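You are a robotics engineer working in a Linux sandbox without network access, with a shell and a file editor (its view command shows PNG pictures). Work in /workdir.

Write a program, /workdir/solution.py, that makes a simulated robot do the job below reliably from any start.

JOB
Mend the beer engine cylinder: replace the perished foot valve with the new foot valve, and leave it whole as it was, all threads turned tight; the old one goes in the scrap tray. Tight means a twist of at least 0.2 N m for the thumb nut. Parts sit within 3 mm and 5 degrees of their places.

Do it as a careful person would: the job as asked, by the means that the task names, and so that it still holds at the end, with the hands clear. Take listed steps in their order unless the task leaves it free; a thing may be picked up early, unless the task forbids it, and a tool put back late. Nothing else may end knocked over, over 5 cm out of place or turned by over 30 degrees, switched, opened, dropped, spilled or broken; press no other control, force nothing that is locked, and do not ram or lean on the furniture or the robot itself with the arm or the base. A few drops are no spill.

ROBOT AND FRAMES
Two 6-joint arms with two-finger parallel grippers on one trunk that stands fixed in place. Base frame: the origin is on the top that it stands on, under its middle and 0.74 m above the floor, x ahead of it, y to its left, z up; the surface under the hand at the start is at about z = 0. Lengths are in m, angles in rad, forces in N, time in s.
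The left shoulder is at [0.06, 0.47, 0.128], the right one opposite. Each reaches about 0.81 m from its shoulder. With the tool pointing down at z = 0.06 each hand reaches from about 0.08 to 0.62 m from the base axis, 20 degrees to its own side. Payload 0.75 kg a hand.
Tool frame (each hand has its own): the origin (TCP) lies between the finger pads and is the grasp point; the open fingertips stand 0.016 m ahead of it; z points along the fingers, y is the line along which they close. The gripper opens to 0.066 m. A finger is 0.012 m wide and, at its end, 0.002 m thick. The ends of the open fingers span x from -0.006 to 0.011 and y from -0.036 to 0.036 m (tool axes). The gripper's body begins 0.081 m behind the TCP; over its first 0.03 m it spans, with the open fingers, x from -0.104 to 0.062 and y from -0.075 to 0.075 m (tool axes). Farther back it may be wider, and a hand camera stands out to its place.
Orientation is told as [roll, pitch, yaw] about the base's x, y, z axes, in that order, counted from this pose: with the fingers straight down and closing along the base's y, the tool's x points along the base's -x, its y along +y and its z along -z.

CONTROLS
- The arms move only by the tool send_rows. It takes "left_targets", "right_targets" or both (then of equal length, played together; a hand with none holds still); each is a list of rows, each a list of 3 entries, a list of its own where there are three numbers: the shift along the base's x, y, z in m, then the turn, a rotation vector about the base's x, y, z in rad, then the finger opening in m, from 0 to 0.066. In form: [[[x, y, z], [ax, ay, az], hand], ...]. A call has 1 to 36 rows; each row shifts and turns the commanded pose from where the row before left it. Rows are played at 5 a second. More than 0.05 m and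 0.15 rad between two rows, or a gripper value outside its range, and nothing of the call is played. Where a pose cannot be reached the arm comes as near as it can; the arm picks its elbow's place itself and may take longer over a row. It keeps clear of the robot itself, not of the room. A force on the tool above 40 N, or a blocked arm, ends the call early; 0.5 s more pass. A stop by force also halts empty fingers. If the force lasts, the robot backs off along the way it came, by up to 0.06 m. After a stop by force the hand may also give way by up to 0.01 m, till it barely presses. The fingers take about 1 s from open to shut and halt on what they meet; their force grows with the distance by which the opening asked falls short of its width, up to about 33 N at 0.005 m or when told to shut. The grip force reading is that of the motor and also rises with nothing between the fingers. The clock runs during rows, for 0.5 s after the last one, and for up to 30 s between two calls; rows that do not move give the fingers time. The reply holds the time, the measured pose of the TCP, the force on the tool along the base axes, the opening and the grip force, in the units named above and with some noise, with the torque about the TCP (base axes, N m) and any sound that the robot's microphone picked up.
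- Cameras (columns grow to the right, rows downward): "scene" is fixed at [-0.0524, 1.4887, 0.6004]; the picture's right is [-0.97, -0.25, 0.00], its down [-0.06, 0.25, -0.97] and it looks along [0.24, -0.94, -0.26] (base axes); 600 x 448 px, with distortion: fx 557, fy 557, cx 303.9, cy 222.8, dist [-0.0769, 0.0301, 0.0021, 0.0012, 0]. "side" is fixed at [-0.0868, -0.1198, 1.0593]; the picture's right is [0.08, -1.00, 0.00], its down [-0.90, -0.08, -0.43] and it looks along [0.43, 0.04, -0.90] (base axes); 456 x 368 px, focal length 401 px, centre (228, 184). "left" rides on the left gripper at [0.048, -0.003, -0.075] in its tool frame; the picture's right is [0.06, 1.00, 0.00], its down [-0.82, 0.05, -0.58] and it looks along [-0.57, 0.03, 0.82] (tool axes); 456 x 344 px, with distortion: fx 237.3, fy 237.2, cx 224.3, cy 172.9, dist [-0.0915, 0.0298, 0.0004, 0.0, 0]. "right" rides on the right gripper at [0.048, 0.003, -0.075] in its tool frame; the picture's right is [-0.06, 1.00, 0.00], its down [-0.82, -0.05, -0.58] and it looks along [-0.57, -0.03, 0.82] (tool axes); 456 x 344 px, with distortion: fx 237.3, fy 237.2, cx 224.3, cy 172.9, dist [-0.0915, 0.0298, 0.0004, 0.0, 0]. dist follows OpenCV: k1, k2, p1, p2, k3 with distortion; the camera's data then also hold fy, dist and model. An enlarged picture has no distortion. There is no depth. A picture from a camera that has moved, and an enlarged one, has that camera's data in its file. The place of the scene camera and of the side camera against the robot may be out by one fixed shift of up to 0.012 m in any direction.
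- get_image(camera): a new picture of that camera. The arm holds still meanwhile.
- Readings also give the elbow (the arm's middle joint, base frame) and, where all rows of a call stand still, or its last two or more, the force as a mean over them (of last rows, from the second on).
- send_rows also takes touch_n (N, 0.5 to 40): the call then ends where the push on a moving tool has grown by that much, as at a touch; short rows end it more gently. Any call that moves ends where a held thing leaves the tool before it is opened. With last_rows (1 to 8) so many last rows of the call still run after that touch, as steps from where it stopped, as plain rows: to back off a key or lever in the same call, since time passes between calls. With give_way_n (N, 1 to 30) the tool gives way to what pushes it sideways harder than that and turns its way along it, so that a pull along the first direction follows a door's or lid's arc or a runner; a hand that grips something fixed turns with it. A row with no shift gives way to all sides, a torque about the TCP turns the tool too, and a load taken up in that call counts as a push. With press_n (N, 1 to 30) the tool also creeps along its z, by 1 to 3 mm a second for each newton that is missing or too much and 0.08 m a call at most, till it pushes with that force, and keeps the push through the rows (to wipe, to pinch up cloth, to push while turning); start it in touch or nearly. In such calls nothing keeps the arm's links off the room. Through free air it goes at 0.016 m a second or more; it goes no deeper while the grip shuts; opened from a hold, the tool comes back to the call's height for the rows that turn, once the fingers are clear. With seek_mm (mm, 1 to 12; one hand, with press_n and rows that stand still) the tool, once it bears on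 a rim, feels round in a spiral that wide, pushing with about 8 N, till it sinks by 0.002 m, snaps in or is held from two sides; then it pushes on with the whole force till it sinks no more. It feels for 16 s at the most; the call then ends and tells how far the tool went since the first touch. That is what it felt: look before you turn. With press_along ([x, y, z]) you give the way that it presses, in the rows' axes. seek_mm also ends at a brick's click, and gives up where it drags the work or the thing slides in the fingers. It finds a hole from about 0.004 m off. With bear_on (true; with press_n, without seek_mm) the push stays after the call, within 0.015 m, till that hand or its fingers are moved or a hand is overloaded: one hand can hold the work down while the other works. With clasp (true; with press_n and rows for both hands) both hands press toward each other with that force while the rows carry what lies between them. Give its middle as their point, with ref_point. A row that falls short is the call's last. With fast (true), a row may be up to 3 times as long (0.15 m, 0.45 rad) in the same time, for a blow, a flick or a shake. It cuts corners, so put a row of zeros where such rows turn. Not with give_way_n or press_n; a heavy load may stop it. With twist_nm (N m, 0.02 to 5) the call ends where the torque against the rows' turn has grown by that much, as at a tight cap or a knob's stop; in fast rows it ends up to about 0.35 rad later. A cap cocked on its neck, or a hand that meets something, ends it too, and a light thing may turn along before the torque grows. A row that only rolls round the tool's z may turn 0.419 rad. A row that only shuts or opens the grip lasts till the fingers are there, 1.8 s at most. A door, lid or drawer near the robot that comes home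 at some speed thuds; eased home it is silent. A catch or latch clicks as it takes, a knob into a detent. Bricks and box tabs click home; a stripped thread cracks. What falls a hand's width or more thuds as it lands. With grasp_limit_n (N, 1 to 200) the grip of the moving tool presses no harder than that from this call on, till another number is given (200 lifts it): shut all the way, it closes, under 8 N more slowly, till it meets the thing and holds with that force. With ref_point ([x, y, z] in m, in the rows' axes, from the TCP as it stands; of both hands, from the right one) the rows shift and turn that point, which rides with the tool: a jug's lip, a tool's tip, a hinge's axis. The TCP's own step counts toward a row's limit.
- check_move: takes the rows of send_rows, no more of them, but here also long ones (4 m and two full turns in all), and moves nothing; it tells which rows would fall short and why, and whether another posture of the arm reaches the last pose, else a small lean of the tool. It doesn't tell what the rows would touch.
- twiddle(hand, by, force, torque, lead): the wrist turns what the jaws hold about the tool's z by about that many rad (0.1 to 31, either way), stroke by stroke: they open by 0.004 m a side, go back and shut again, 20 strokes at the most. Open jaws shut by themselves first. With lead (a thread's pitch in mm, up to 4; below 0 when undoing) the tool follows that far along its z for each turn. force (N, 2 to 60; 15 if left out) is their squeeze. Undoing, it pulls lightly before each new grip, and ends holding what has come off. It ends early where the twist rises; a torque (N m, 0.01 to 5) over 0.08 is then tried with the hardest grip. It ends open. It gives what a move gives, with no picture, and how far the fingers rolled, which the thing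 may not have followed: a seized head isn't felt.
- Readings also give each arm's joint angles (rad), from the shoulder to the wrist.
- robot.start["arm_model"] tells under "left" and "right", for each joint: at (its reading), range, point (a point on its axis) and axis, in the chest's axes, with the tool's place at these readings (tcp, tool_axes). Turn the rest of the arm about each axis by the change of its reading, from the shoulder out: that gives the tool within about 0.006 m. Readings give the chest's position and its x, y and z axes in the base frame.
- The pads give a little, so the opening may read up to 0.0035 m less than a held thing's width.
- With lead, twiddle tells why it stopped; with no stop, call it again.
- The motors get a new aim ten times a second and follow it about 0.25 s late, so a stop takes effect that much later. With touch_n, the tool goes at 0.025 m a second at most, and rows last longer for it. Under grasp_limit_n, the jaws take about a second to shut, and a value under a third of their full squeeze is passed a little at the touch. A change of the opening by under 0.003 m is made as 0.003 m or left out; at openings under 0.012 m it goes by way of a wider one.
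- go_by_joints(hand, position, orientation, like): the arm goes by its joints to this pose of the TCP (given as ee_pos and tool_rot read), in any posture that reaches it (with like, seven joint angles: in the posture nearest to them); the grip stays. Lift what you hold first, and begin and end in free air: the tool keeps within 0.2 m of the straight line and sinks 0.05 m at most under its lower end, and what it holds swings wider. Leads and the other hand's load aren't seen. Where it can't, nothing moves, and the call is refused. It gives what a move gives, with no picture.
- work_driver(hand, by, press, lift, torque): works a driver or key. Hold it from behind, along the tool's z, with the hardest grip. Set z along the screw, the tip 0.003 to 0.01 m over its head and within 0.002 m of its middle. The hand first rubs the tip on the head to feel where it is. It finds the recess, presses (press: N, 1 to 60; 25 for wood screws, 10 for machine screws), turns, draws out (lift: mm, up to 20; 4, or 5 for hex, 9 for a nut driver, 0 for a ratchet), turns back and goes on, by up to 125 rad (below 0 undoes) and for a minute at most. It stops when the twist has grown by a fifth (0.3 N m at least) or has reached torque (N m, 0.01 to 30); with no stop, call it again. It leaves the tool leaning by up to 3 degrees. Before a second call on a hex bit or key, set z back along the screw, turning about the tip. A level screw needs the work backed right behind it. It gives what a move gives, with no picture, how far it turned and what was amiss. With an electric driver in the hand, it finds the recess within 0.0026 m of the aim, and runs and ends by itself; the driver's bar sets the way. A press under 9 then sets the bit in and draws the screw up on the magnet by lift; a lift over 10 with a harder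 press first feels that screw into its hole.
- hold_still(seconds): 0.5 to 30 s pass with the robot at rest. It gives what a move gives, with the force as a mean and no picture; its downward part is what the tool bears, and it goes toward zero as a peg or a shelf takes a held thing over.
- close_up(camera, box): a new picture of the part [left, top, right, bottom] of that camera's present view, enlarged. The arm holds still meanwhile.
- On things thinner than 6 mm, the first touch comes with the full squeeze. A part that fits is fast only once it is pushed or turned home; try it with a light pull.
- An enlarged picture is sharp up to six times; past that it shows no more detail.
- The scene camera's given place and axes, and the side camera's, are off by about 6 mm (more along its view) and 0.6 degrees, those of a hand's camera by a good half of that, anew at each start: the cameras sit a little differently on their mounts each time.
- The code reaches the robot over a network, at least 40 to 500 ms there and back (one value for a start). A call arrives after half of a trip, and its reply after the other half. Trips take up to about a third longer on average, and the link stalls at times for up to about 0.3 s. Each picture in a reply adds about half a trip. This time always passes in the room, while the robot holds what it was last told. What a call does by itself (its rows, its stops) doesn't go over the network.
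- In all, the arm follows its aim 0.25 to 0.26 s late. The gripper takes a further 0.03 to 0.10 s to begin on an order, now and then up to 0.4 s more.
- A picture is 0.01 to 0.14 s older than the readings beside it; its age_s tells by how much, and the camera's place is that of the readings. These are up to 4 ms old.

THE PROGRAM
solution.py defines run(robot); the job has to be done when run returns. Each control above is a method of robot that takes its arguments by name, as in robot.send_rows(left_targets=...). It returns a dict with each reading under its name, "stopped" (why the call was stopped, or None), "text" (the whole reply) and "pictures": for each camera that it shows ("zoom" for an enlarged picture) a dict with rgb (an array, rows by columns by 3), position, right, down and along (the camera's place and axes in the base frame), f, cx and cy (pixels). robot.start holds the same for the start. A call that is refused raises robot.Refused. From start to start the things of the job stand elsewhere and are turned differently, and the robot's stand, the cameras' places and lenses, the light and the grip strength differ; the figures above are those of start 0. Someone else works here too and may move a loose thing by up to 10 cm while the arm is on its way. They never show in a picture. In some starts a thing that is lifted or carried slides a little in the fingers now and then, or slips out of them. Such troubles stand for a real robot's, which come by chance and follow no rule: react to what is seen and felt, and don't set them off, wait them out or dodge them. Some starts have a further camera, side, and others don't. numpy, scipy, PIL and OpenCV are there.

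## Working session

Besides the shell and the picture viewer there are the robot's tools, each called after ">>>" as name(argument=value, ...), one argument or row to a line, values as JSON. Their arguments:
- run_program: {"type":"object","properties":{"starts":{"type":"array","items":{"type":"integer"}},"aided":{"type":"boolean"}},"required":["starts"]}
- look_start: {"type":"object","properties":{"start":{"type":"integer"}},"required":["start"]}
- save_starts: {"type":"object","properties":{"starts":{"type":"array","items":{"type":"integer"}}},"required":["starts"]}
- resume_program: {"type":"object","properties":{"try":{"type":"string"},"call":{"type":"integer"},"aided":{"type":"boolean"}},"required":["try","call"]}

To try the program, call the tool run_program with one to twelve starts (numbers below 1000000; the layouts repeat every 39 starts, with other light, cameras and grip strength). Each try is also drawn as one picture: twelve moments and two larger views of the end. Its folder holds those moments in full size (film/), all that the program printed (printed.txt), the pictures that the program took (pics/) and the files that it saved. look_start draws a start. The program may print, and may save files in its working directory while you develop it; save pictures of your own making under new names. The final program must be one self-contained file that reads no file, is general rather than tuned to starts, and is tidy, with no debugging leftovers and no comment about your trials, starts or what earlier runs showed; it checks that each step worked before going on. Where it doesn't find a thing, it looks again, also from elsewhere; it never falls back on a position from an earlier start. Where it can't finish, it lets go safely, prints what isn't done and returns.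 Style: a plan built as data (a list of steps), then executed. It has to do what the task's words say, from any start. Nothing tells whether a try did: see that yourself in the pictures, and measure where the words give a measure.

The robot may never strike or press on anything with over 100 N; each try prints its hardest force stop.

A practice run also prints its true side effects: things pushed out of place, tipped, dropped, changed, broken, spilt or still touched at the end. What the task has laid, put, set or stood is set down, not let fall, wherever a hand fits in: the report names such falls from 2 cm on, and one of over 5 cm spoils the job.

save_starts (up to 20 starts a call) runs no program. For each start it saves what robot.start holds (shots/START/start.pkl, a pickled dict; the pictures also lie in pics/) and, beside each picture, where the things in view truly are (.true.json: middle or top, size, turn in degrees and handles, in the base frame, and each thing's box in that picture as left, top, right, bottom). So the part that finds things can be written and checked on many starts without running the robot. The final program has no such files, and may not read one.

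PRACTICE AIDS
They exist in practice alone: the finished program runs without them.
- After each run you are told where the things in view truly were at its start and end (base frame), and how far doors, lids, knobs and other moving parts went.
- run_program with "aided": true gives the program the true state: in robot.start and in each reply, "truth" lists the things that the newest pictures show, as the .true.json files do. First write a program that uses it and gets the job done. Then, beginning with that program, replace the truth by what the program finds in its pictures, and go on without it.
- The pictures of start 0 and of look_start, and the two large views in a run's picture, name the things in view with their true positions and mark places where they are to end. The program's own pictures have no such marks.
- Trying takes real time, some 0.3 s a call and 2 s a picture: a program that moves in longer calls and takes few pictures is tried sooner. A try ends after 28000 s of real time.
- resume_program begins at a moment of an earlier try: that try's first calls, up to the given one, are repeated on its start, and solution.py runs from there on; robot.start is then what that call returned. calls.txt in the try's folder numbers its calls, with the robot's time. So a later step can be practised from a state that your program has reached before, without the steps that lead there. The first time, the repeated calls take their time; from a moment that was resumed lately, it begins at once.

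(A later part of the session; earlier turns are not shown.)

>>> run_program(
  starts=[415,416,417,418,419,420,421,422,423,424,425,426],
)

```text
start 415: the program ran to its end; ended at 994 s after 775 calls; force stops 0; side effects: none; picture: runs/065_start415/film.png
truly, at the start (base frame, m): foot valve middle [0.055, 0.124, 0.017], turned -80.0 degrees; valve cage middle [0.219, 0.177, 0.047], turned -87.0 degrees; steel barrel middle [0.219, 0.177, 0.097], turned -87.0 degrees; piston middle [0.219, 0.177, 0.136], turned -87.0 degrees; top cover middle [0.219, 0.177, 0.165], turned -87.0 degrees; thumb nut middle [0.217, 0.227, 0.172], turned -87.0 degrees; thumb nut middle [0.221, 0.127, 0.172], turned -87.0 degrees; scrap tray top [0.364, -0.011, 0.004], turned -77.0 degrees; tasting glass middle [0.302, -0.625, 0.035], turned 93.0 degrees; tasting glass middle [0.39, -0.621, 0.035], turned 93.0 degrees; tasting glass middle [0.214, -0.629, 0.035], turned 93.0 degrees; leaflet middle [0.519, 0.189, 0.133], turned -88.0 degrees; red miniature middle [0.393, -0.706, 0.053], turned -87.0 degrees; leaflet middle [0.56, -0.328, 0.133], turned -87.0 degrees; valve spindle middle [0.311, -0.219, 0.043], turned 93.0 degrees; coil spring middle [0.253, -0.222, 0.037], turned 93.0 degrees
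truly, at the end (base frame, m): foot valve middle [0.218, 0.177, 0.035], turned -81.0 degrees; valve cage middle [0.219, 0.178, 0.047], turned -87.0 degrees; steel barrel middle [0.219, 0.178, 0.097], turned -87.0 degrees; piston middle [0.219, 0.178, 0.136], turned -88.0 degrees; top cover middle [0.219, 0.178, 0.165], turned -88.0 degrees; thumb nut middle [0.217, 0.227, 0.172], turned 118.0 degrees; thumb nut middle [0.221, 0.127, 0.172], turned -40.0 degrees; perished foot valve middle [0.364, -0.012, 0.021], turned -91.0 degrees; scrap tray top [0.364, -0.011, 0.004], turned -77.0 degrees; tasting glass middle [0.302, -0.625, 0.035], turned 93.0 degrees; tasting glass middle [0.39, -0.621, 0.035], turned 93.0 degrees; tasting glass middle [0.214, -0.629, 0.035], turned 93.0 degrees; red miniature middle [0.393, -0.706, 0.053], turned -87.0 degrees; leaflet middle [0.56, -0.328, 0.133], turned -87.0 degrees; leaflet middle [0.519, 0.189, 0.133], turned -88.0 degrees; valve spindle middle [0.311, -0.219, 0.043], turned 93.0 degrees
The cylinder is whole again with its new valve, and the old one is in the scrap tray.

start 416: the program ran to its end; ended at 1020 s after 788 calls; force stops 0; side effects: none; picture: runs/065_start416/film.png
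truly, at the start (base frame, m): foot valve middle [0.197, 0.189, 0.017], turned -139.0 degrees; valve cage middle [0.311, 0.172, 0.047], turned -96.0 degrees; steel barrel middle [0.311, 0.172, 0.097], turned -96.0 degrees; piston middle [0.311, 0.172, 0.136], turned -96.0 degrees; top cover middle [0.311, 0.172, 0.165], turned -96.0 degrees; thumb nut middle [0.316, 0.222, 0.172], turned -96.0 degrees; thumb nut middle [0.305, 0.123, 0.172], turned -96.0 degrees; scrap tray top [0.435, 0.222, 0.004], turned -170.0 degrees; tasting glass middle [0.269, -0.633, 0.035], turned 84.0 degrees; tasting glass middle [0.356, -0.643, 0.035], turned 84.0 degrees; tasting glass middle [0.181, -0.623, 0.035], turned 84.0 degrees; leaflet middle [0.57, -0.38, 0.133], turned -96.0 degrees; valve spindle middle [0.341, -0.234, 0.043], turned 84.0 degrees; coil spring middle [0.283, -0.227, 0.037], turned 84.0 degrees; red miniature middle [0.346, -0.727, 0.053], turned -96.0 degrees; scrap tray middle [0.435, 0.222, 0.013], turned -170.0 degrees
truly, at the end (base frame, m): foot valve middle [0.311, 0.172, 0.035], turned -139.0 degrees; valve cage middle [0.31, 0.173, 0.047], turned -96.0 degrees; steel barrel middle [0.31, 0.173, 0.097], turned -96.0 degrees; piston middle [0.311, 0.173, 0.136], turned -96.0 degrees; top cover middle [0.31, 0.173, 0.165], turned -96.0 degrees; thumb nut middle [0.316, 0.222, 0.172], turned 25.0 degrees; thumb nut middle [0.305, 0.123, 0.172], turned 177.0 degrees; perished foot valve middle [0.434, 0.221, 0.021], turned -67.0 degrees; scrap tray top [0.435, 0.222, 0.004], turned -170.0 degrees; tasting glass middle [0.269, -0.633, 0.035], turned 84.0 degrees; tasting glass middle [0.356, -0.643, 0.035], turned 84.0 degrees; tasting glass middle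 [0.181, -0.623, 0.035], turned 84.0 degrees; leaflet middle [0.57, -0.38, 0.133], turned -96.0 degrees; valve spindle middle [0.341, -0.234, 0.043], turned 84.0 degrees; coil spring middle [0.283, -0.227, 0.037], turned 84.0 degrees; scrap tray middle [0.435, 0.222, 0.013], turned -170.0 degrees
The cylinder is whole again with its new valve, and the old one is in the scrap tray.

start 417: the program ran to its end; ended at 1621 s after 1454 calls; force stops 4, the hardest at 44 N; side effects: none; picture: runs/065_start417/film.png
truly, at the start (base frame, m): foot valve middle [0.453, 0.148, 0.017], turned 60.0 degrees; valve cage middle [0.329, 0.123, 0.047], turned -95.0 degrees; steel barrel middle [0.329, 0.123, 0.097], turned -95.0 degrees; piston middle [0.329, 0.123, 0.136], turned -95.0 degrees; top cover middle [0.329, 0.123, 0.165], turned -95.0 degrees; thumb nut middle [0.334, 0.173, 0.172], turned -95.0 degrees; thumb nut middle [0.324, 0.074, 0.172], turned -95.0 degrees; scrap tray top [0.415, -0.048, 0.004], turned 80.0 degrees; valve spindle middle [0.367, -0.282, 0.043], turned 85.0 degrees; coil spring middle [0.309, -0.276, 0.037], turned 85.0 degrees; tasting glass middle [0.302, -0.683, 0.035], turned 85.0 degrees; tasting glass middle [0.215, -0.674, 0.035], turned 85.0 degrees; tasting glass middle [0.39, -0.691, 0.035], turned 85.0 degrees; leaflet middle [0.598, -0.424, 0.133], turned -95.0 degrees; sealing ring middle [0.314, -0.219, 0.033], turned 85.0 degrees; measure badge middle [0.372, -0.226, 0.022], turned -95.0 degrees
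truly, at the end (base frame, m): foot valve middle [0.329, 0.124, 0.035], turned 60.0 degrees; valve cage middle [0.328, 0.124, 0.047], turned -100.0 degrees; steel barrel middle [0.328, 0.125, 0.098], turned -98.0 degrees; piston middle [0.328, 0.125, 0.136], turned -99.0 degrees; top cover middle [0.396, 0.396, 0.016], turned -6.0 degrees; thumb nut middle [0.185, 0.148, 0.007], turned -63.0 degrees; thumb nut middle [0.181, 0.081, 0.007], turned 139.0 degrees; perished foot valve middle [0.402, -0.011, 0.018], turned -144.0 degrees; scrap tray top [0.415, -0.048, 0.004], turned 80.0 degrees; valve spindle middle [0.367, -0.282, 0.043], turned 85.0 degrees; coil spring middle [0.309, -0.276, 0.037], turned 85.0 degrees; tasting glass middle [0.302, -0.683, 0.035], turned 85.0 degrees; tasting glass middle [0.215, -0.674, 0.035], turned 85.0 degrees; tasting glass middle [0.39, -0.691, 0.035], turned 85.0 degrees; leaflet middle [0.598, -0.424, 0.133], turned -95.0 degrees; sealing ring middle [0.314, -0.219, 0.033], turned 85.0 degrees
Trouble while trying to put back the cover: the arm was stopped (stopped in row 3 (left hand): the force on the tool passed its limit at 40 N (the readings are from after the stop); the commanded pose is now the measured one)
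Trouble while trying to put back the cover: the arm was stopped (stopped in row 2 (left hand): the held thing left the tool; the commanded pose is now the measured one)
Trouble while trying to put back the cover: the arm was stopped (stopped in row 3 (left hand): the force on the tool passed its limit at 40 N (the readings are from after the stop); the commanded pose is now the measured one)
Trouble while trying to put back the cover: the arm was stopped (stopped in row 10 (left hand): the held thing left the tool; the commanded pose is now the measured one)
Trouble while trying to put back the cover: the arm was stopped (stopped in row 15 (left hand): the held thing left the tool; the commanded pose is now the measured one)
Trouble while trying to put back the cover: the hand does not get to its place
Trouble while trying to put back the cover: the arm was stopped (stopped in row 1 (left hand): the force on the tool passed its limit at 44 N (the readings are from after the stop); the commanded pose is now the measured one)
Trouble while trying to put back the cover: the arm was stopped (stopped in row 1 (left hand): the force on the tool passed its limit at 40 N (the readings are from after the stop); the commanded pose is now the measured one)
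Not done: put back the cover; run the left nut down; run the right nut down; tighten the nuts; make sure that the cylinder is whole; make sure that the perished valve is in the scrap tray; take the hand clear

start 418: the program ran to its end; ended at 1091 s after 831 calls; force stops 0; side effects: none; picture: runs/065_start418/film.png
truly, at the start (base frame, m): foot valve middle [0.328, 0.345, 0.017], turned -142.0 degrees; valve cage middle [0.266, 0.186, 0.047], turned -89.0 degrees; steel barrel middle [0.266, 0.186, 0.097], turned -89.0 degrees; piston middle [0.266, 0.186, 0.136], turned -89.0 degrees; top cover middle [0.266, 0.186, 0.165], turned -89.0 degrees; thumb nut middle [0.266, 0.236, 0.172], turned -89.0 degrees; thumb nut middle [0.267, 0.136, 0.172], turned -89.0 degrees; scrap tray top [0.409, 0.114, 0.004], turned -71.0 degrees; tasting glass middle [0.324, -0.619, 0.035], turned 91.0 degrees; tasting glass middle [0.236, -0.62, 0.035], turned 91.0 degrees; tasting glass middle [0.412, -0.618, 0.035], turned 91.0 degrees; red miniature middle [0.412, -0.703, 0.053], turned -89.0 degrees; valve spindle middle [0.346, -0.213, 0.043], turned 91.0 degrees; coil spring middle [0.288, -0.214, 0.037], turned 91.0 degrees; leaflet middle [0.591, -0.331, 0.133], turned -89.0 degrees; scrap tray middle [0.409, 0.114, 0.013], turned -71.0 degrees
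truly, at the end (base frame, m): foot valve middle [0.266, 0.185, 0.035], turned -141.0 degrees; valve cage middle [0.266, 0.186, 0.047], turned -92.0 degrees; steel barrel middle [0.265, 0.186, 0.097], turned -89.0 degrees; piston middle [0.266, 0.186, 0.136], turned -89.0 degrees; top cover middle [0.266, 0.186, 0.165], turned -90.0 degrees; thumb nut middle [0.266, 0.236, 0.172], turned 169.0 degrees; thumb nut middle [0.267, 0.136, 0.172], turned 36.0 degrees; perished foot valve middle [0.385, 0.133, 0.018], turned 176.0 degrees; scrap tray top [0.409, 0.114, 0.004], turned -71.0 degrees; tasting glass middle [0.324, -0.619, 0.035], turned 91.0 degrees; tasting glass middle [0.236, -0.62, 0.035], turned 91.0 degrees; tasting glass middle [0.412, -0.618, 0.035], turned 91.0 degrees; red miniature middle [0.412, -0.703, 0.053], turned -89.0 degrees; valve spindle middle [0.346, -0.213, 0.043], turned 91.0 degrees; coil spring middle [0.288, -0.214, 0.037], turned 91.0 degrees; leaflet middle [0.591, -0.331, 0.133], turned -89.0 degrees
The cylinder is whole again with its new valve, and the old one is in the scrap tray.

start 419: the program ran to its end; ended at 1073 s after 820 calls; force stops 0; side effects: none; picture: runs/065_start419/film.png
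truly, at the start (base frame, m): foot valve middle [0.506, 0.175, 0.017], turned 126.0 degrees; valve cage middle [0.338, 0.147, 0.047], turned -97.0 degrees; steel barrel middle [0.338, 0.147, 0.097], turned -97.0 degrees; piston middle [0.338, 0.147, 0.136], turned -97.0 degrees; top cover middle [0.338, 0.147, 0.165], turned -97.0 degrees; thumb nut middle [0.344, 0.197, 0.172], turned -97.0 degrees; thumb nut middle [0.332, 0.098, 0.172], turned -97.0 degrees; scrap tray top [0.356, -0.058, 0.004], turned -120.0 degrees; leaflet middle [0.592, -0.407, 0.133], turned -97.0 degrees; tasting glass middle [0.376, -0.668, 0.035], turned 83.0 degrees; valve spindle middle [0.364, -0.259, 0.043], turned 83.0 degrees; coil spring middle [0.307, -0.252, 0.037], turned 83.0 degrees; measure badge middle [0.371, -0.203, 0.022], turned -97.0 degrees; sealing ring middle [0.314, -0.194, 0.033], turned 83.0 degrees; scrap tray middle [0.356, -0.058, 0.013], turned -120.0 degrees; leaflet middle [0.646, 0.106, 0.133], turned -99.0 degrees
truly, at the end (base frame, m): foot valve middle [0.338, 0.148, 0.035], turned 81.0 degrees; valve cage middle [0.338, 0.148, 0.047], turned -97.0 degrees; steel barrel middle [0.338, 0.149, 0.097], turned -97.0 degrees; piston middle [0.338, 0.148, 0.136], turned -97.0 degrees; top cover middle [0.338, 0.148, 0.165], turned -98.0 degrees; thumb nut middle [0.344, 0.197, 0.172], turned 117.0 degrees; thumb nut middle [0.332, 0.098, 0.172], turned -35.0 degrees; perished foot valve middle [0.345, -0.036, 0.018], turned 168.0 degrees; scrap tray top [0.356, -0.058, 0.004], turned -120.0 degrees; leaflet middle [0.592, -0.407, 0.133], turned -97.0 degrees; valve spindle middle [0.364, -0.259, 0.043], turned 83.0 degrees; tasting glass middle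 [0.376, -0.668, 0.035], turned 83.0 degrees; tasting glass middle [0.289, -0.657, 0.035], turned 83.0 degrees; coil spring middle [0.307, -0.252, 0.037], turned 83.0 degrees; tasting glass middle [0.201, -0.647, 0.035], turned 83.0 degrees; measure badge middle [0.371, -0.203, 0.022], turned -97.0 degrees
The cylinder is whole again with its new valve, and the old one is in the scrap tray.

start 420: the program ran to its end; ended at 1071 s after 762 calls; force stops 0; side effects: none; picture: runs/065_start420/film.png
truly, at the start (base frame, m): foot valve middle [0.311, 0.119, 0.017], turned -21.0 degrees; steel barrel middle [0.204, 0.173, 0.097], turned -84.0 degrees; piston middle [0.204, 0.173, 0.136], turned -84.0 degrees; top cover middle [0.204, 0.173, 0.165], turned -84.0 degrees; thumb nut middle [0.2, 0.223, 0.172], turned -84.0 degrees; thumb nut middle [0.209, 0.124, 0.172], turned -84.0 degrees; scrap tray top [0.251, -0.043, 0.004], turned -122.0 degrees; tasting glass middle [0.33, -0.623, 0.035], turned 96.0 degrees; tasting glass middle [0.243, -0.632, 0.035], turned 96.0 degrees; tasting glass middle [0.418, -0.615, 0.035], turned 96.0 degrees; leaflet middle [0.524, 0.171, 0.133], turned -84.0 degrees; valve spindle middle [0.318, -0.218, 0.043], turned 96.0 degrees; red miniature middle [0.425, -0.699, 0.053], turned -84.0 degrees; coil spring middle [0.26, -0.223, 0.037], turned 96.0 degrees; leaflet middle [0.572, -0.313, 0.133], turned -84.0 degrees; sealing ring middle [0.254, -0.165, 0.033], turned 96.0 degrees
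truly, at the end (base frame, m): foot valve middle [0.205, 0.173, 0.035], turned -18.0 degrees; valve cage middle [0.204, 0.174, 0.047], turned -84.0 degrees; steel barrel middle [0.204, 0.174, 0.098], turned -84.0 degrees; piston middle [0.205, 0.173, 0.136], turned -84.0 degrees; top cover middle [0.204, 0.173, 0.165], turned -85.0 degrees; thumb nut middle [0.2, 0.223, 0.172], turned 88.0 degrees; thumb nut middle [0.209, 0.123, 0.172], turned -62.0 degrees; perished foot valve middle [0.249, -0.042, 0.021], turned -103.0 degrees; scrap tray top [0.251, -0.043, 0.004], turned -122.0 degrees; tasting glass middle [0.33, -0.623, 0.035], turned 96.0 degrees; tasting glass middle [0.243, -0.632, 0.035], turned 96.0 degrees; tasting glass middle [0.418, -0.615, 0.035], turned 96.0 degrees; valve spindle middle [0.318, -0.218, 0.043], turned 96.0 degrees; red miniature middle [0.425, -0.699, 0.053], turned -84.0 degrees; coil spring middle [0.26, -0.223, 0.037], turned 96.0 degrees; leaflet middle [0.572, -0.313, 0.133], turned -84.0 degrees
The cylinder is whole again with its new valve, and the old one is in the scrap tray.

start 421: the program ran to its end; ended at 1072 s after 754 calls; force stops 0; side effects: none; picture: runs/065_start421/film.png
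truly, at the start (base frame, m): foot valve middle [0.315, 0.052, 0.017], turned 6.0 degrees; valve cage middle [0.282, 0.214, 0.047], turned -83.0 degrees; steel barrel middle [0.282, 0.214, 0.097], turned -83.0 degrees; piston middle [0.282, 0.214, 0.136], turned -83.0 degrees; top cover middle [0.282, 0.214, 0.165], turned -83.0 degrees; thumb nut middle [0.276, 0.263, 0.172], turned -83.0 degrees; thumb nut middle [0.288, 0.164, 0.172], turned -83.0 degrees; scrap tray top [0.465, 0.013, 0.004], turned -116.0 degrees; tasting glass middle [0.337, -0.59, 0.035], turned 97.0 degrees; tasting glass middle [0.424, -0.58, 0.035], turned 97.0 degrees; tasting glass middle [0.512, -0.57, 0.035], turned 97.0 degrees; leaflet middle [0.583, 0.33, 0.133], turned -87.0 degrees; red miniature middle [0.521, -0.654, 0.053], turned -83.0 degrees; coil spring middle [0.346, -0.181, 0.037], turned 97.0 degrees; valve spindle middle [0.403, -0.175, 0.043], turned 97.0 degrees; blue miniature middle [0.528, -0.72, 0.053], turned -83.0 degrees
truly, at the end (base frame, m): foot valve middle [0.281, 0.214, 0.035], turned 7.0 degrees; valve cage middle [0.281, 0.215, 0.047], turned -83.0 degrees; steel barrel middle [0.282, 0.215, 0.097], turned -83.0 degrees; piston middle [0.281, 0.215, 0.136], turned -83.0 degrees; top cover middle [0.282, 0.215, 0.165], turned -83.0 degrees; thumb nut middle [0.276, 0.263, 0.172], turned 40.0 degrees; thumb nut middle [0.288, 0.164, 0.172], turned 29.0 degrees; perished foot valve middle [0.461, 0.001, 0.016], turned 80.0 degrees; scrap tray top [0.467, 0.011, 0.004], turned -116.0 degrees; tasting glass middle [0.337, -0.59, 0.035], turned 97.0 degrees; tasting glass middle [0.424, -0.58, 0.035], turned 97.0 degrees; tasting glass middle [0.512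, -0.57, 0.035], turned 97.0 degrees; leaflet middle [0.583, 0.33, 0.133], turned -87.0 degrees; red miniature middle [0.521, -0.654, 0.053], turned -83.0 degrees; coil spring middle [0.346, -0.181, 0.037], turned 97.0 degrees; valve spindle middle [0.403, -0.175, 0.043], turned 97.0 degrees
The cylinder is whole again with its new valve, and the old one is in the scrap tray.

start 422: the program ran to its end; ended at 1030 s after 788 calls; force stops 0; side effects: none; picture: runs/065_start422/film.png
truly, at the start (base frame, m): foot valve middle [0.416, 0.128, 0.017], turned -167.0 degrees; valve cage middle [0.294, 0.166, 0.047], turned -96.0 degrees; steel barrel middle [0.294, 0.166, 0.097], turned -96.0 degrees; piston middle [0.294, 0.166, 0.136], turned -96.0 degrees; top cover middle [0.294, 0.166, 0.165], turned -96.0 degrees; thumb nut middle [0.299, 0.216, 0.172], turned -96.0 degrees; thumb nut middle [0.289, 0.117, 0.172], turned -96.0 degrees; scrap tray top [0.385, 0.007, 0.004], turned -128.0 degrees; leaflet middle [0.561, -0.382, 0.133], turned -96.0 degrees; tasting glass middle [0.352, -0.648, 0.035], turned 84.0 degrees; tasting glass middle [0.264, -0.64, 0.035], turned 84.0 degrees; valve spindle middle [0.33, -0.239, 0.043], turned 84.0 degrees; red miniature middle [0.342, -0.733, 0.053], turned -96.0 degrees; tasting glass middle [0.176, -0.631, 0.035], turned 84.0 degrees; measure badge middle [0.336, -0.183, 0.022], turned -96.0 degrees; sealing ring middle [0.278, -0.176, 0.033], turned 84.0 degrees
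truly, at the end (base frame, m): foot valve middle [0.295, 0.167, 0.035], turned 145.0 degrees; valve cage middle [0.295, 0.167, 0.047], turned -96.0 degrees; steel barrel middle [0.294, 0.167, 0.097], turned -96.0 degrees; piston middle [0.294, 0.166, 0.136], turned -96.0 degrees; top cover middle [0.294, 0.167, 0.165], turned -96.0 degrees; thumb nut middle [0.299, 0.216, 0.172], turned 170.0 degrees; thumb nut middle [0.289, 0.117, 0.172], turned -42.0 degrees; perished foot valve middle [0.39, -0.001, 0.021], turned -28.0 degrees; scrap tray top [0.385, 0.007, 0.004], turned -128.0 degrees; leaflet middle [0.561, -0.382, 0.133], turned -96.0 degrees; tasting glass middle [0.352, -0.648, 0.035], turned 84.0 degrees; tasting glass middle [0.264, -0.64, 0.035], turned 84.0 degrees; valve spindle middle [0.33, -0.239, 0.043], turned 84.0 degrees; red miniature middle [0.342, -0.733, 0.053], turned -96.0 degrees; coil spring middle [0.272, -0.233, 0.037], turned 84.0 degrees; tasting glass middle [0.176, -0.631, 0.035], turned 84.0 degrees
The cylinder is whole again with its new valve, and the old one is in the scrap tray.

start 423: the program ran to its end; ended at 1068 s after 763 calls; force stops 0; side effects: none; picture: runs/065_start423/film.png
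truly, at the start (base frame, m): foot valve middle [0.427, 0.125, 0.017], turned -92.0 degrees; valve cage middle [0.309, 0.14, 0.047], turned -92.0 degrees; steel barrel middle [0.309, 0.14, 0.097], turned -92.0 degrees; piston middle [0.309, 0.14, 0.136], turned -92.0 degrees; top cover middle [0.309, 0.14, 0.165], turned -92.0 degrees; thumb nut middle [0.311, 0.19, 0.172], turned -92.0 degrees; thumb nut middle [0.307, 0.09, 0.172], turned -92.0 degrees; scrap tray top [0.313, 0.291, 0.004], turned -7.0 degrees; scrap tray middle [0.313, 0.291, 0.013], turned -7.0 degrees; coil spring middle [0.312, -0.26, 0.037], turned 88.0 degrees; valve spindle middle [0.37, -0.262, 0.043], turned 88.0 degrees; tasting glass middle [0.329, -0.666, 0.035], turned 88.0 degrees; tasting glass middle [0.241, -0.663, 0.035], turned 88.0 degrees; tasting glass middle [0.417, -0.669, 0.035], turned 88.0 degrees; leaflet middle [0.61, -0.39, 0.133], turned -92.0 degrees; sealing ring middle [0.314, -0.202, 0.033], turned 88.0 degrees
truly, at the end (base frame, m): foot valve middle [0.31, 0.141, 0.035], turned -95.0 degrees; valve cage middle [0.309, 0.14, 0.047], turned -92.0 degrees; steel barrel middle [0.308, 0.14, 0.097], turned -92.0 degrees; piston middle [0.309, 0.14, 0.136], turned -92.0 degrees; top cover middle [0.309, 0.141, 0.165], turned -92.0 degrees; thumb nut middle [0.311, 0.19, 0.172], turned 132.0 degrees; thumb nut middle [0.307, 0.09, 0.172], turned 97.0 degrees; perished foot valve middle [0.312, 0.29, 0.021], turned -8.0 degrees; scrap tray top [0.313, 0.291, 0.004], turned -7.0 degrees; scrap tray middle [0.313, 0.291, 0.013], turned -7.0 degrees; coil spring middle [0.312, -0.26, 0.037], turned 88.0 degrees; valve spindle middle [0.37, -0.262, 0.043], turned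 88.0 degrees; tasting glass middle [0.329, -0.666, 0.035], turned 88.0 degrees; tasting glass middle [0.241, -0.663, 0.035], turned 88.0 degrees; tasting glass middle [0.417, -0.669, 0.035], turned 88.0 degrees; leaflet middle [0.61, -0.39, 0.133], turned -92.0 degrees
The cylinder is whole again with its new valve, and the old one is in the scrap tray.

start 424: the program ran to its end; ended at 1133 s after 862 calls; force stops 0; side effects: none; picture: runs/065_start424/film.png
truly, at the start (base frame, m): foot valve middle [0.366, 0.312, 0.017], turned -97.0 degrees; valve cage middle [0.3, 0.179, 0.047], turned -86.0 degrees; steel barrel middle [0.3, 0.179, 0.097], turned -86.0 degrees; piston middle [0.3, 0.179, 0.136], turned -86.0 degrees; top cover middle [0.3, 0.179, 0.165], turned -86.0 degrees; thumb nut middle [0.296, 0.229, 0.172], turned -86.0 degrees; thumb nut middle [0.304, 0.129, 0.172], turned -86.0 degrees; scrap tray top [0.448, 0.008, 0.004], turned -91.0 degrees; tasting glass middle [0.321, -0.627, 0.035], turned 94.0 degrees; tasting glass middle [0.409, -0.62, 0.035], turned 94.0 degrees; tasting glass middle [0.497, -0.613, 0.035], turned 94.0 degrees; coil spring middle [0.347, -0.218, 0.037], turned 94.0 degrees; valve spindle middle [0.405, -0.214, 0.043], turned 94.0 degrees; red miniature middle [0.502, -0.698, 0.053], turned -86.0 degrees; sealing ring middle [0.343, -0.161, 0.033], turned 94.0 degrees; leaflet middle [0.625, 0.184, 0.133], turned -86.0 degrees
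truly, at the end (base frame, m): foot valve middle [0.299, 0.18, 0.035], turned 93.0 degrees; valve cage middle [0.3, 0.179, 0.047], turned -86.0 degrees; steel barrel middle [0.3, 0.18, 0.097], turned -86.0 degrees; piston middle [0.301, 0.18, 0.136], turned -86.0 degrees; top cover middle [0.3, 0.18, 0.165], turned -85.0 degrees; thumb nut middle [0.296, 0.229, 0.172], turned -6.0 degrees; thumb nut middle [0.304, 0.129, 0.172], turned -18.0 degrees; perished foot valve middle [0.44, 0.018, 0.016], turned -70.0 degrees; scrap tray top [0.448, 0.008, 0.004], turned -91.0 degrees; tasting glass middle [0.321, -0.627, 0.035], turned 94.0 degrees; tasting glass middle [0.409, -0.62, 0.035], turned 94.0 degrees; tasting glass middle [0.497, -0.613, 0.035], turned 94.0 degrees; coil spring middle [0.347, -0.218, 0.037], turned 94.0 degrees; valve spindle middle [0.405, -0.214, 0.043], turned 94.0 degrees; red miniature middle [0.502, -0.698, 0.053], turned -86.0 degrees; sealing ring middle [0.343, -0.161, 0.033], turned 94.0 degrees
Trouble while trying to fit the new valve: the hand has no room at the new valve
The cylinder is whole again with its new valve, and the old one is in the scrap tray.

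start 425: the program ran to its end; ended at 1538 s after 865 calls; force stops 0; side effects: none; picture: runs/065_start425/film.png
truly, at the start (base frame, m): foot valve middle [0.158, 0.286, 0.017], turned 107.0 degrees; steel barrel middle [0.279, 0.226, 0.097], turned -88.0 degrees; piston middle [0.279, 0.226, 0.136], turned -88.0 degrees; top cover middle [0.279, 0.226, 0.165], turned -88.0 degrees; thumb nut middle [0.277, 0.276, 0.172], turned -88.0 degrees; thumb nut middle [0.281, 0.176, 0.172], turned -88.0 degrees; scrap tray top [0.225, 0.048, 0.004], turned -172.0 degrees; tasting glass middle [0.265, -0.58, 0.035], turned 92.0 degrees; tasting glass middle [0.353, -0.577, 0.035], turned 92.0 degrees; tasting glass middle [0.441, -0.574, 0.035], turned 92.0 degrees; red miniature middle [0.443, -0.659, 0.053], turned -88.0 degrees; leaflet middle [0.563, 0.342, 0.133], turned -84.0 degrees; blue miniature middle [0.445, -0.725, 0.053], turned -88.0 degrees; coil spring middle [0.309, -0.174, 0.037], turned 92.0 degrees; valve spindle middle [0.367, -0.172, 0.043], turned 92.0 degrees; leaflet middle [0.615, -0.284, 0.133], turned -88.0 degrees
truly, at the end (base frame, m): foot valve middle [0.278, 0.226, 0.035], turned -152.0 degrees; valve cage middle [0.278, 0.226, 0.047], turned -88.0 degrees; steel barrel middle [0.278, 0.226, 0.097], turned -88.0 degrees; piston middle [0.279, 0.226, 0.136], turned -88.0 degrees; top cover middle [0.278, 0.226, 0.165], turned -88.0 degrees; thumb nut middle [0.277, 0.276, 0.172], turned 70.0 degrees; thumb nut middle [0.281, 0.176, 0.172], turned 59.0 degrees; perished foot valve middle [0.201, 0.067, 0.018], turned -147.0 degrees; scrap tray top [0.226, 0.049, 0.004], turned -172.0 degrees; tasting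 glass middle [0.265, -0.58, 0.035], turned 92.0 degrees; tasting glass middle [0.353, -0.577, 0.035], turned 92.0 degrees; tasting glass middle [0.441, -0.574, 0.035], turned 92.0 degrees; red miniature middle [0.443, -0.659, 0.053], turned -88.0 degrees; leaflet middle [0.563, 0.342, 0.133], turned -84.0 degrees; blue miniature middle [0.445, -0.725, 0.053], turned -88.0 degrees; coil spring middle [0.309, -0.174, 0.037], turned 92.0 degrees
Trouble while trying to run the left nut down: the arm was stopped (stopped in row 3 (left hand): the held thing left the tool; the commanded pose is now the measured one)
Trouble while trying to run the right nut down: the arm was stopped (stopped in row 7 (left hand): the held thing left the tool; the commanded pose is now the measured one)
Trouble while trying to tighten the nuts: the arm was stopped (stopped in row 19 (left hand): the held thing left the tool; the commanded pose is now the measured one)
The cylinder is whole again with its new valve, and the old one is in the scrap tray.

start 426: the program ran to its end; ended at 1003 s after 697 calls; force stops 0; side effects: none; picture: runs/065_start426/film.png
truly, at the start (base frame, m): foot valve middle [0.402, 0.105, 0.017], turned -64.0 degrees; steel barrel middle [0.294, 0.2, 0.097], turned -85.0 degrees; piston middle [0.294, 0.2, 0.136], turned -85.0 degrees; top cover middle [0.294, 0.2, 0.165], turned -85.0 degrees; thumb nut middle [0.289, 0.25, 0.172], turned -85.0 degrees; thumb nut middle [0.299, 0.15, 0.172], turned -85.0 degrees; scrap tray top [0.33, -0.007, 0.004], turned -59.0 degrees; tasting glass middle [0.329, -0.605, 0.035], turned 95.0 degrees; tasting glass middle [0.416, -0.597, 0.035], turned 95.0 degrees; tasting glass middle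 [0.504, -0.589, 0.035], turned 95.0 degrees; coil spring middle [0.348, -0.197, 0.037], turned 95.0 degrees; valve spindle middle [0.406, -0.191, 0.043], turned 95.0 degrees; sealing ring middle [0.343, -0.139, 0.033], turned 95.0 degrees; blue miniature middle [0.517, -0.739, 0.053], turned -85.0 degrees; leaflet middle [0.607, 0.234, 0.133], turned -86.0 degrees
truly, at the end (base frame, m): foot valve middle [0.295, 0.201, 0.035], turned -63.0 degrees; valve cage middle [0.294, 0.2, 0.047], turned -87.0 degrees; steel barrel middle [0.294, 0.201, 0.097], turned -84.0 degrees; piston middle [0.294, 0.201, 0.136], turned -84.0 degrees; top cover middle [0.294, 0.201, 0.165], turned -85.0 degrees; thumb nut middle [0.289, 0.25, 0.172], turned 27.0 degrees; thumb nut middle [0.299, 0.15, 0.172], turned -46.0 degrees; perished foot valve middle [0.331, -0.008, 0.021], turned -94.0 degrees; scrap tray top [0.33, -0.007, 0.004], turned -59.0 degrees; tasting glass middle [0.329, -0.605, 0.035], turned 95.0 degrees; tasting glass middle [0.416, -0.597, 0.035], turned 95.0 degrees; tasting glass middle [0.504, -0.589, 0.035], turned 95.0 degrees; coil spring middle [0.348, -0.197, 0.037], turned 95.0 degrees; valve spindle middle [0.406, -0.191, 0.043], turned 95.0 degrees; leaflet middle [0.607, 0.234, 0.133], turned -86.0 degrees; sealing ring middle [0.343, -0.139, 0.033], turned 95.0 degrees
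The cylinder is whole again with its new valve, and the old one is in the scrap tray.
```

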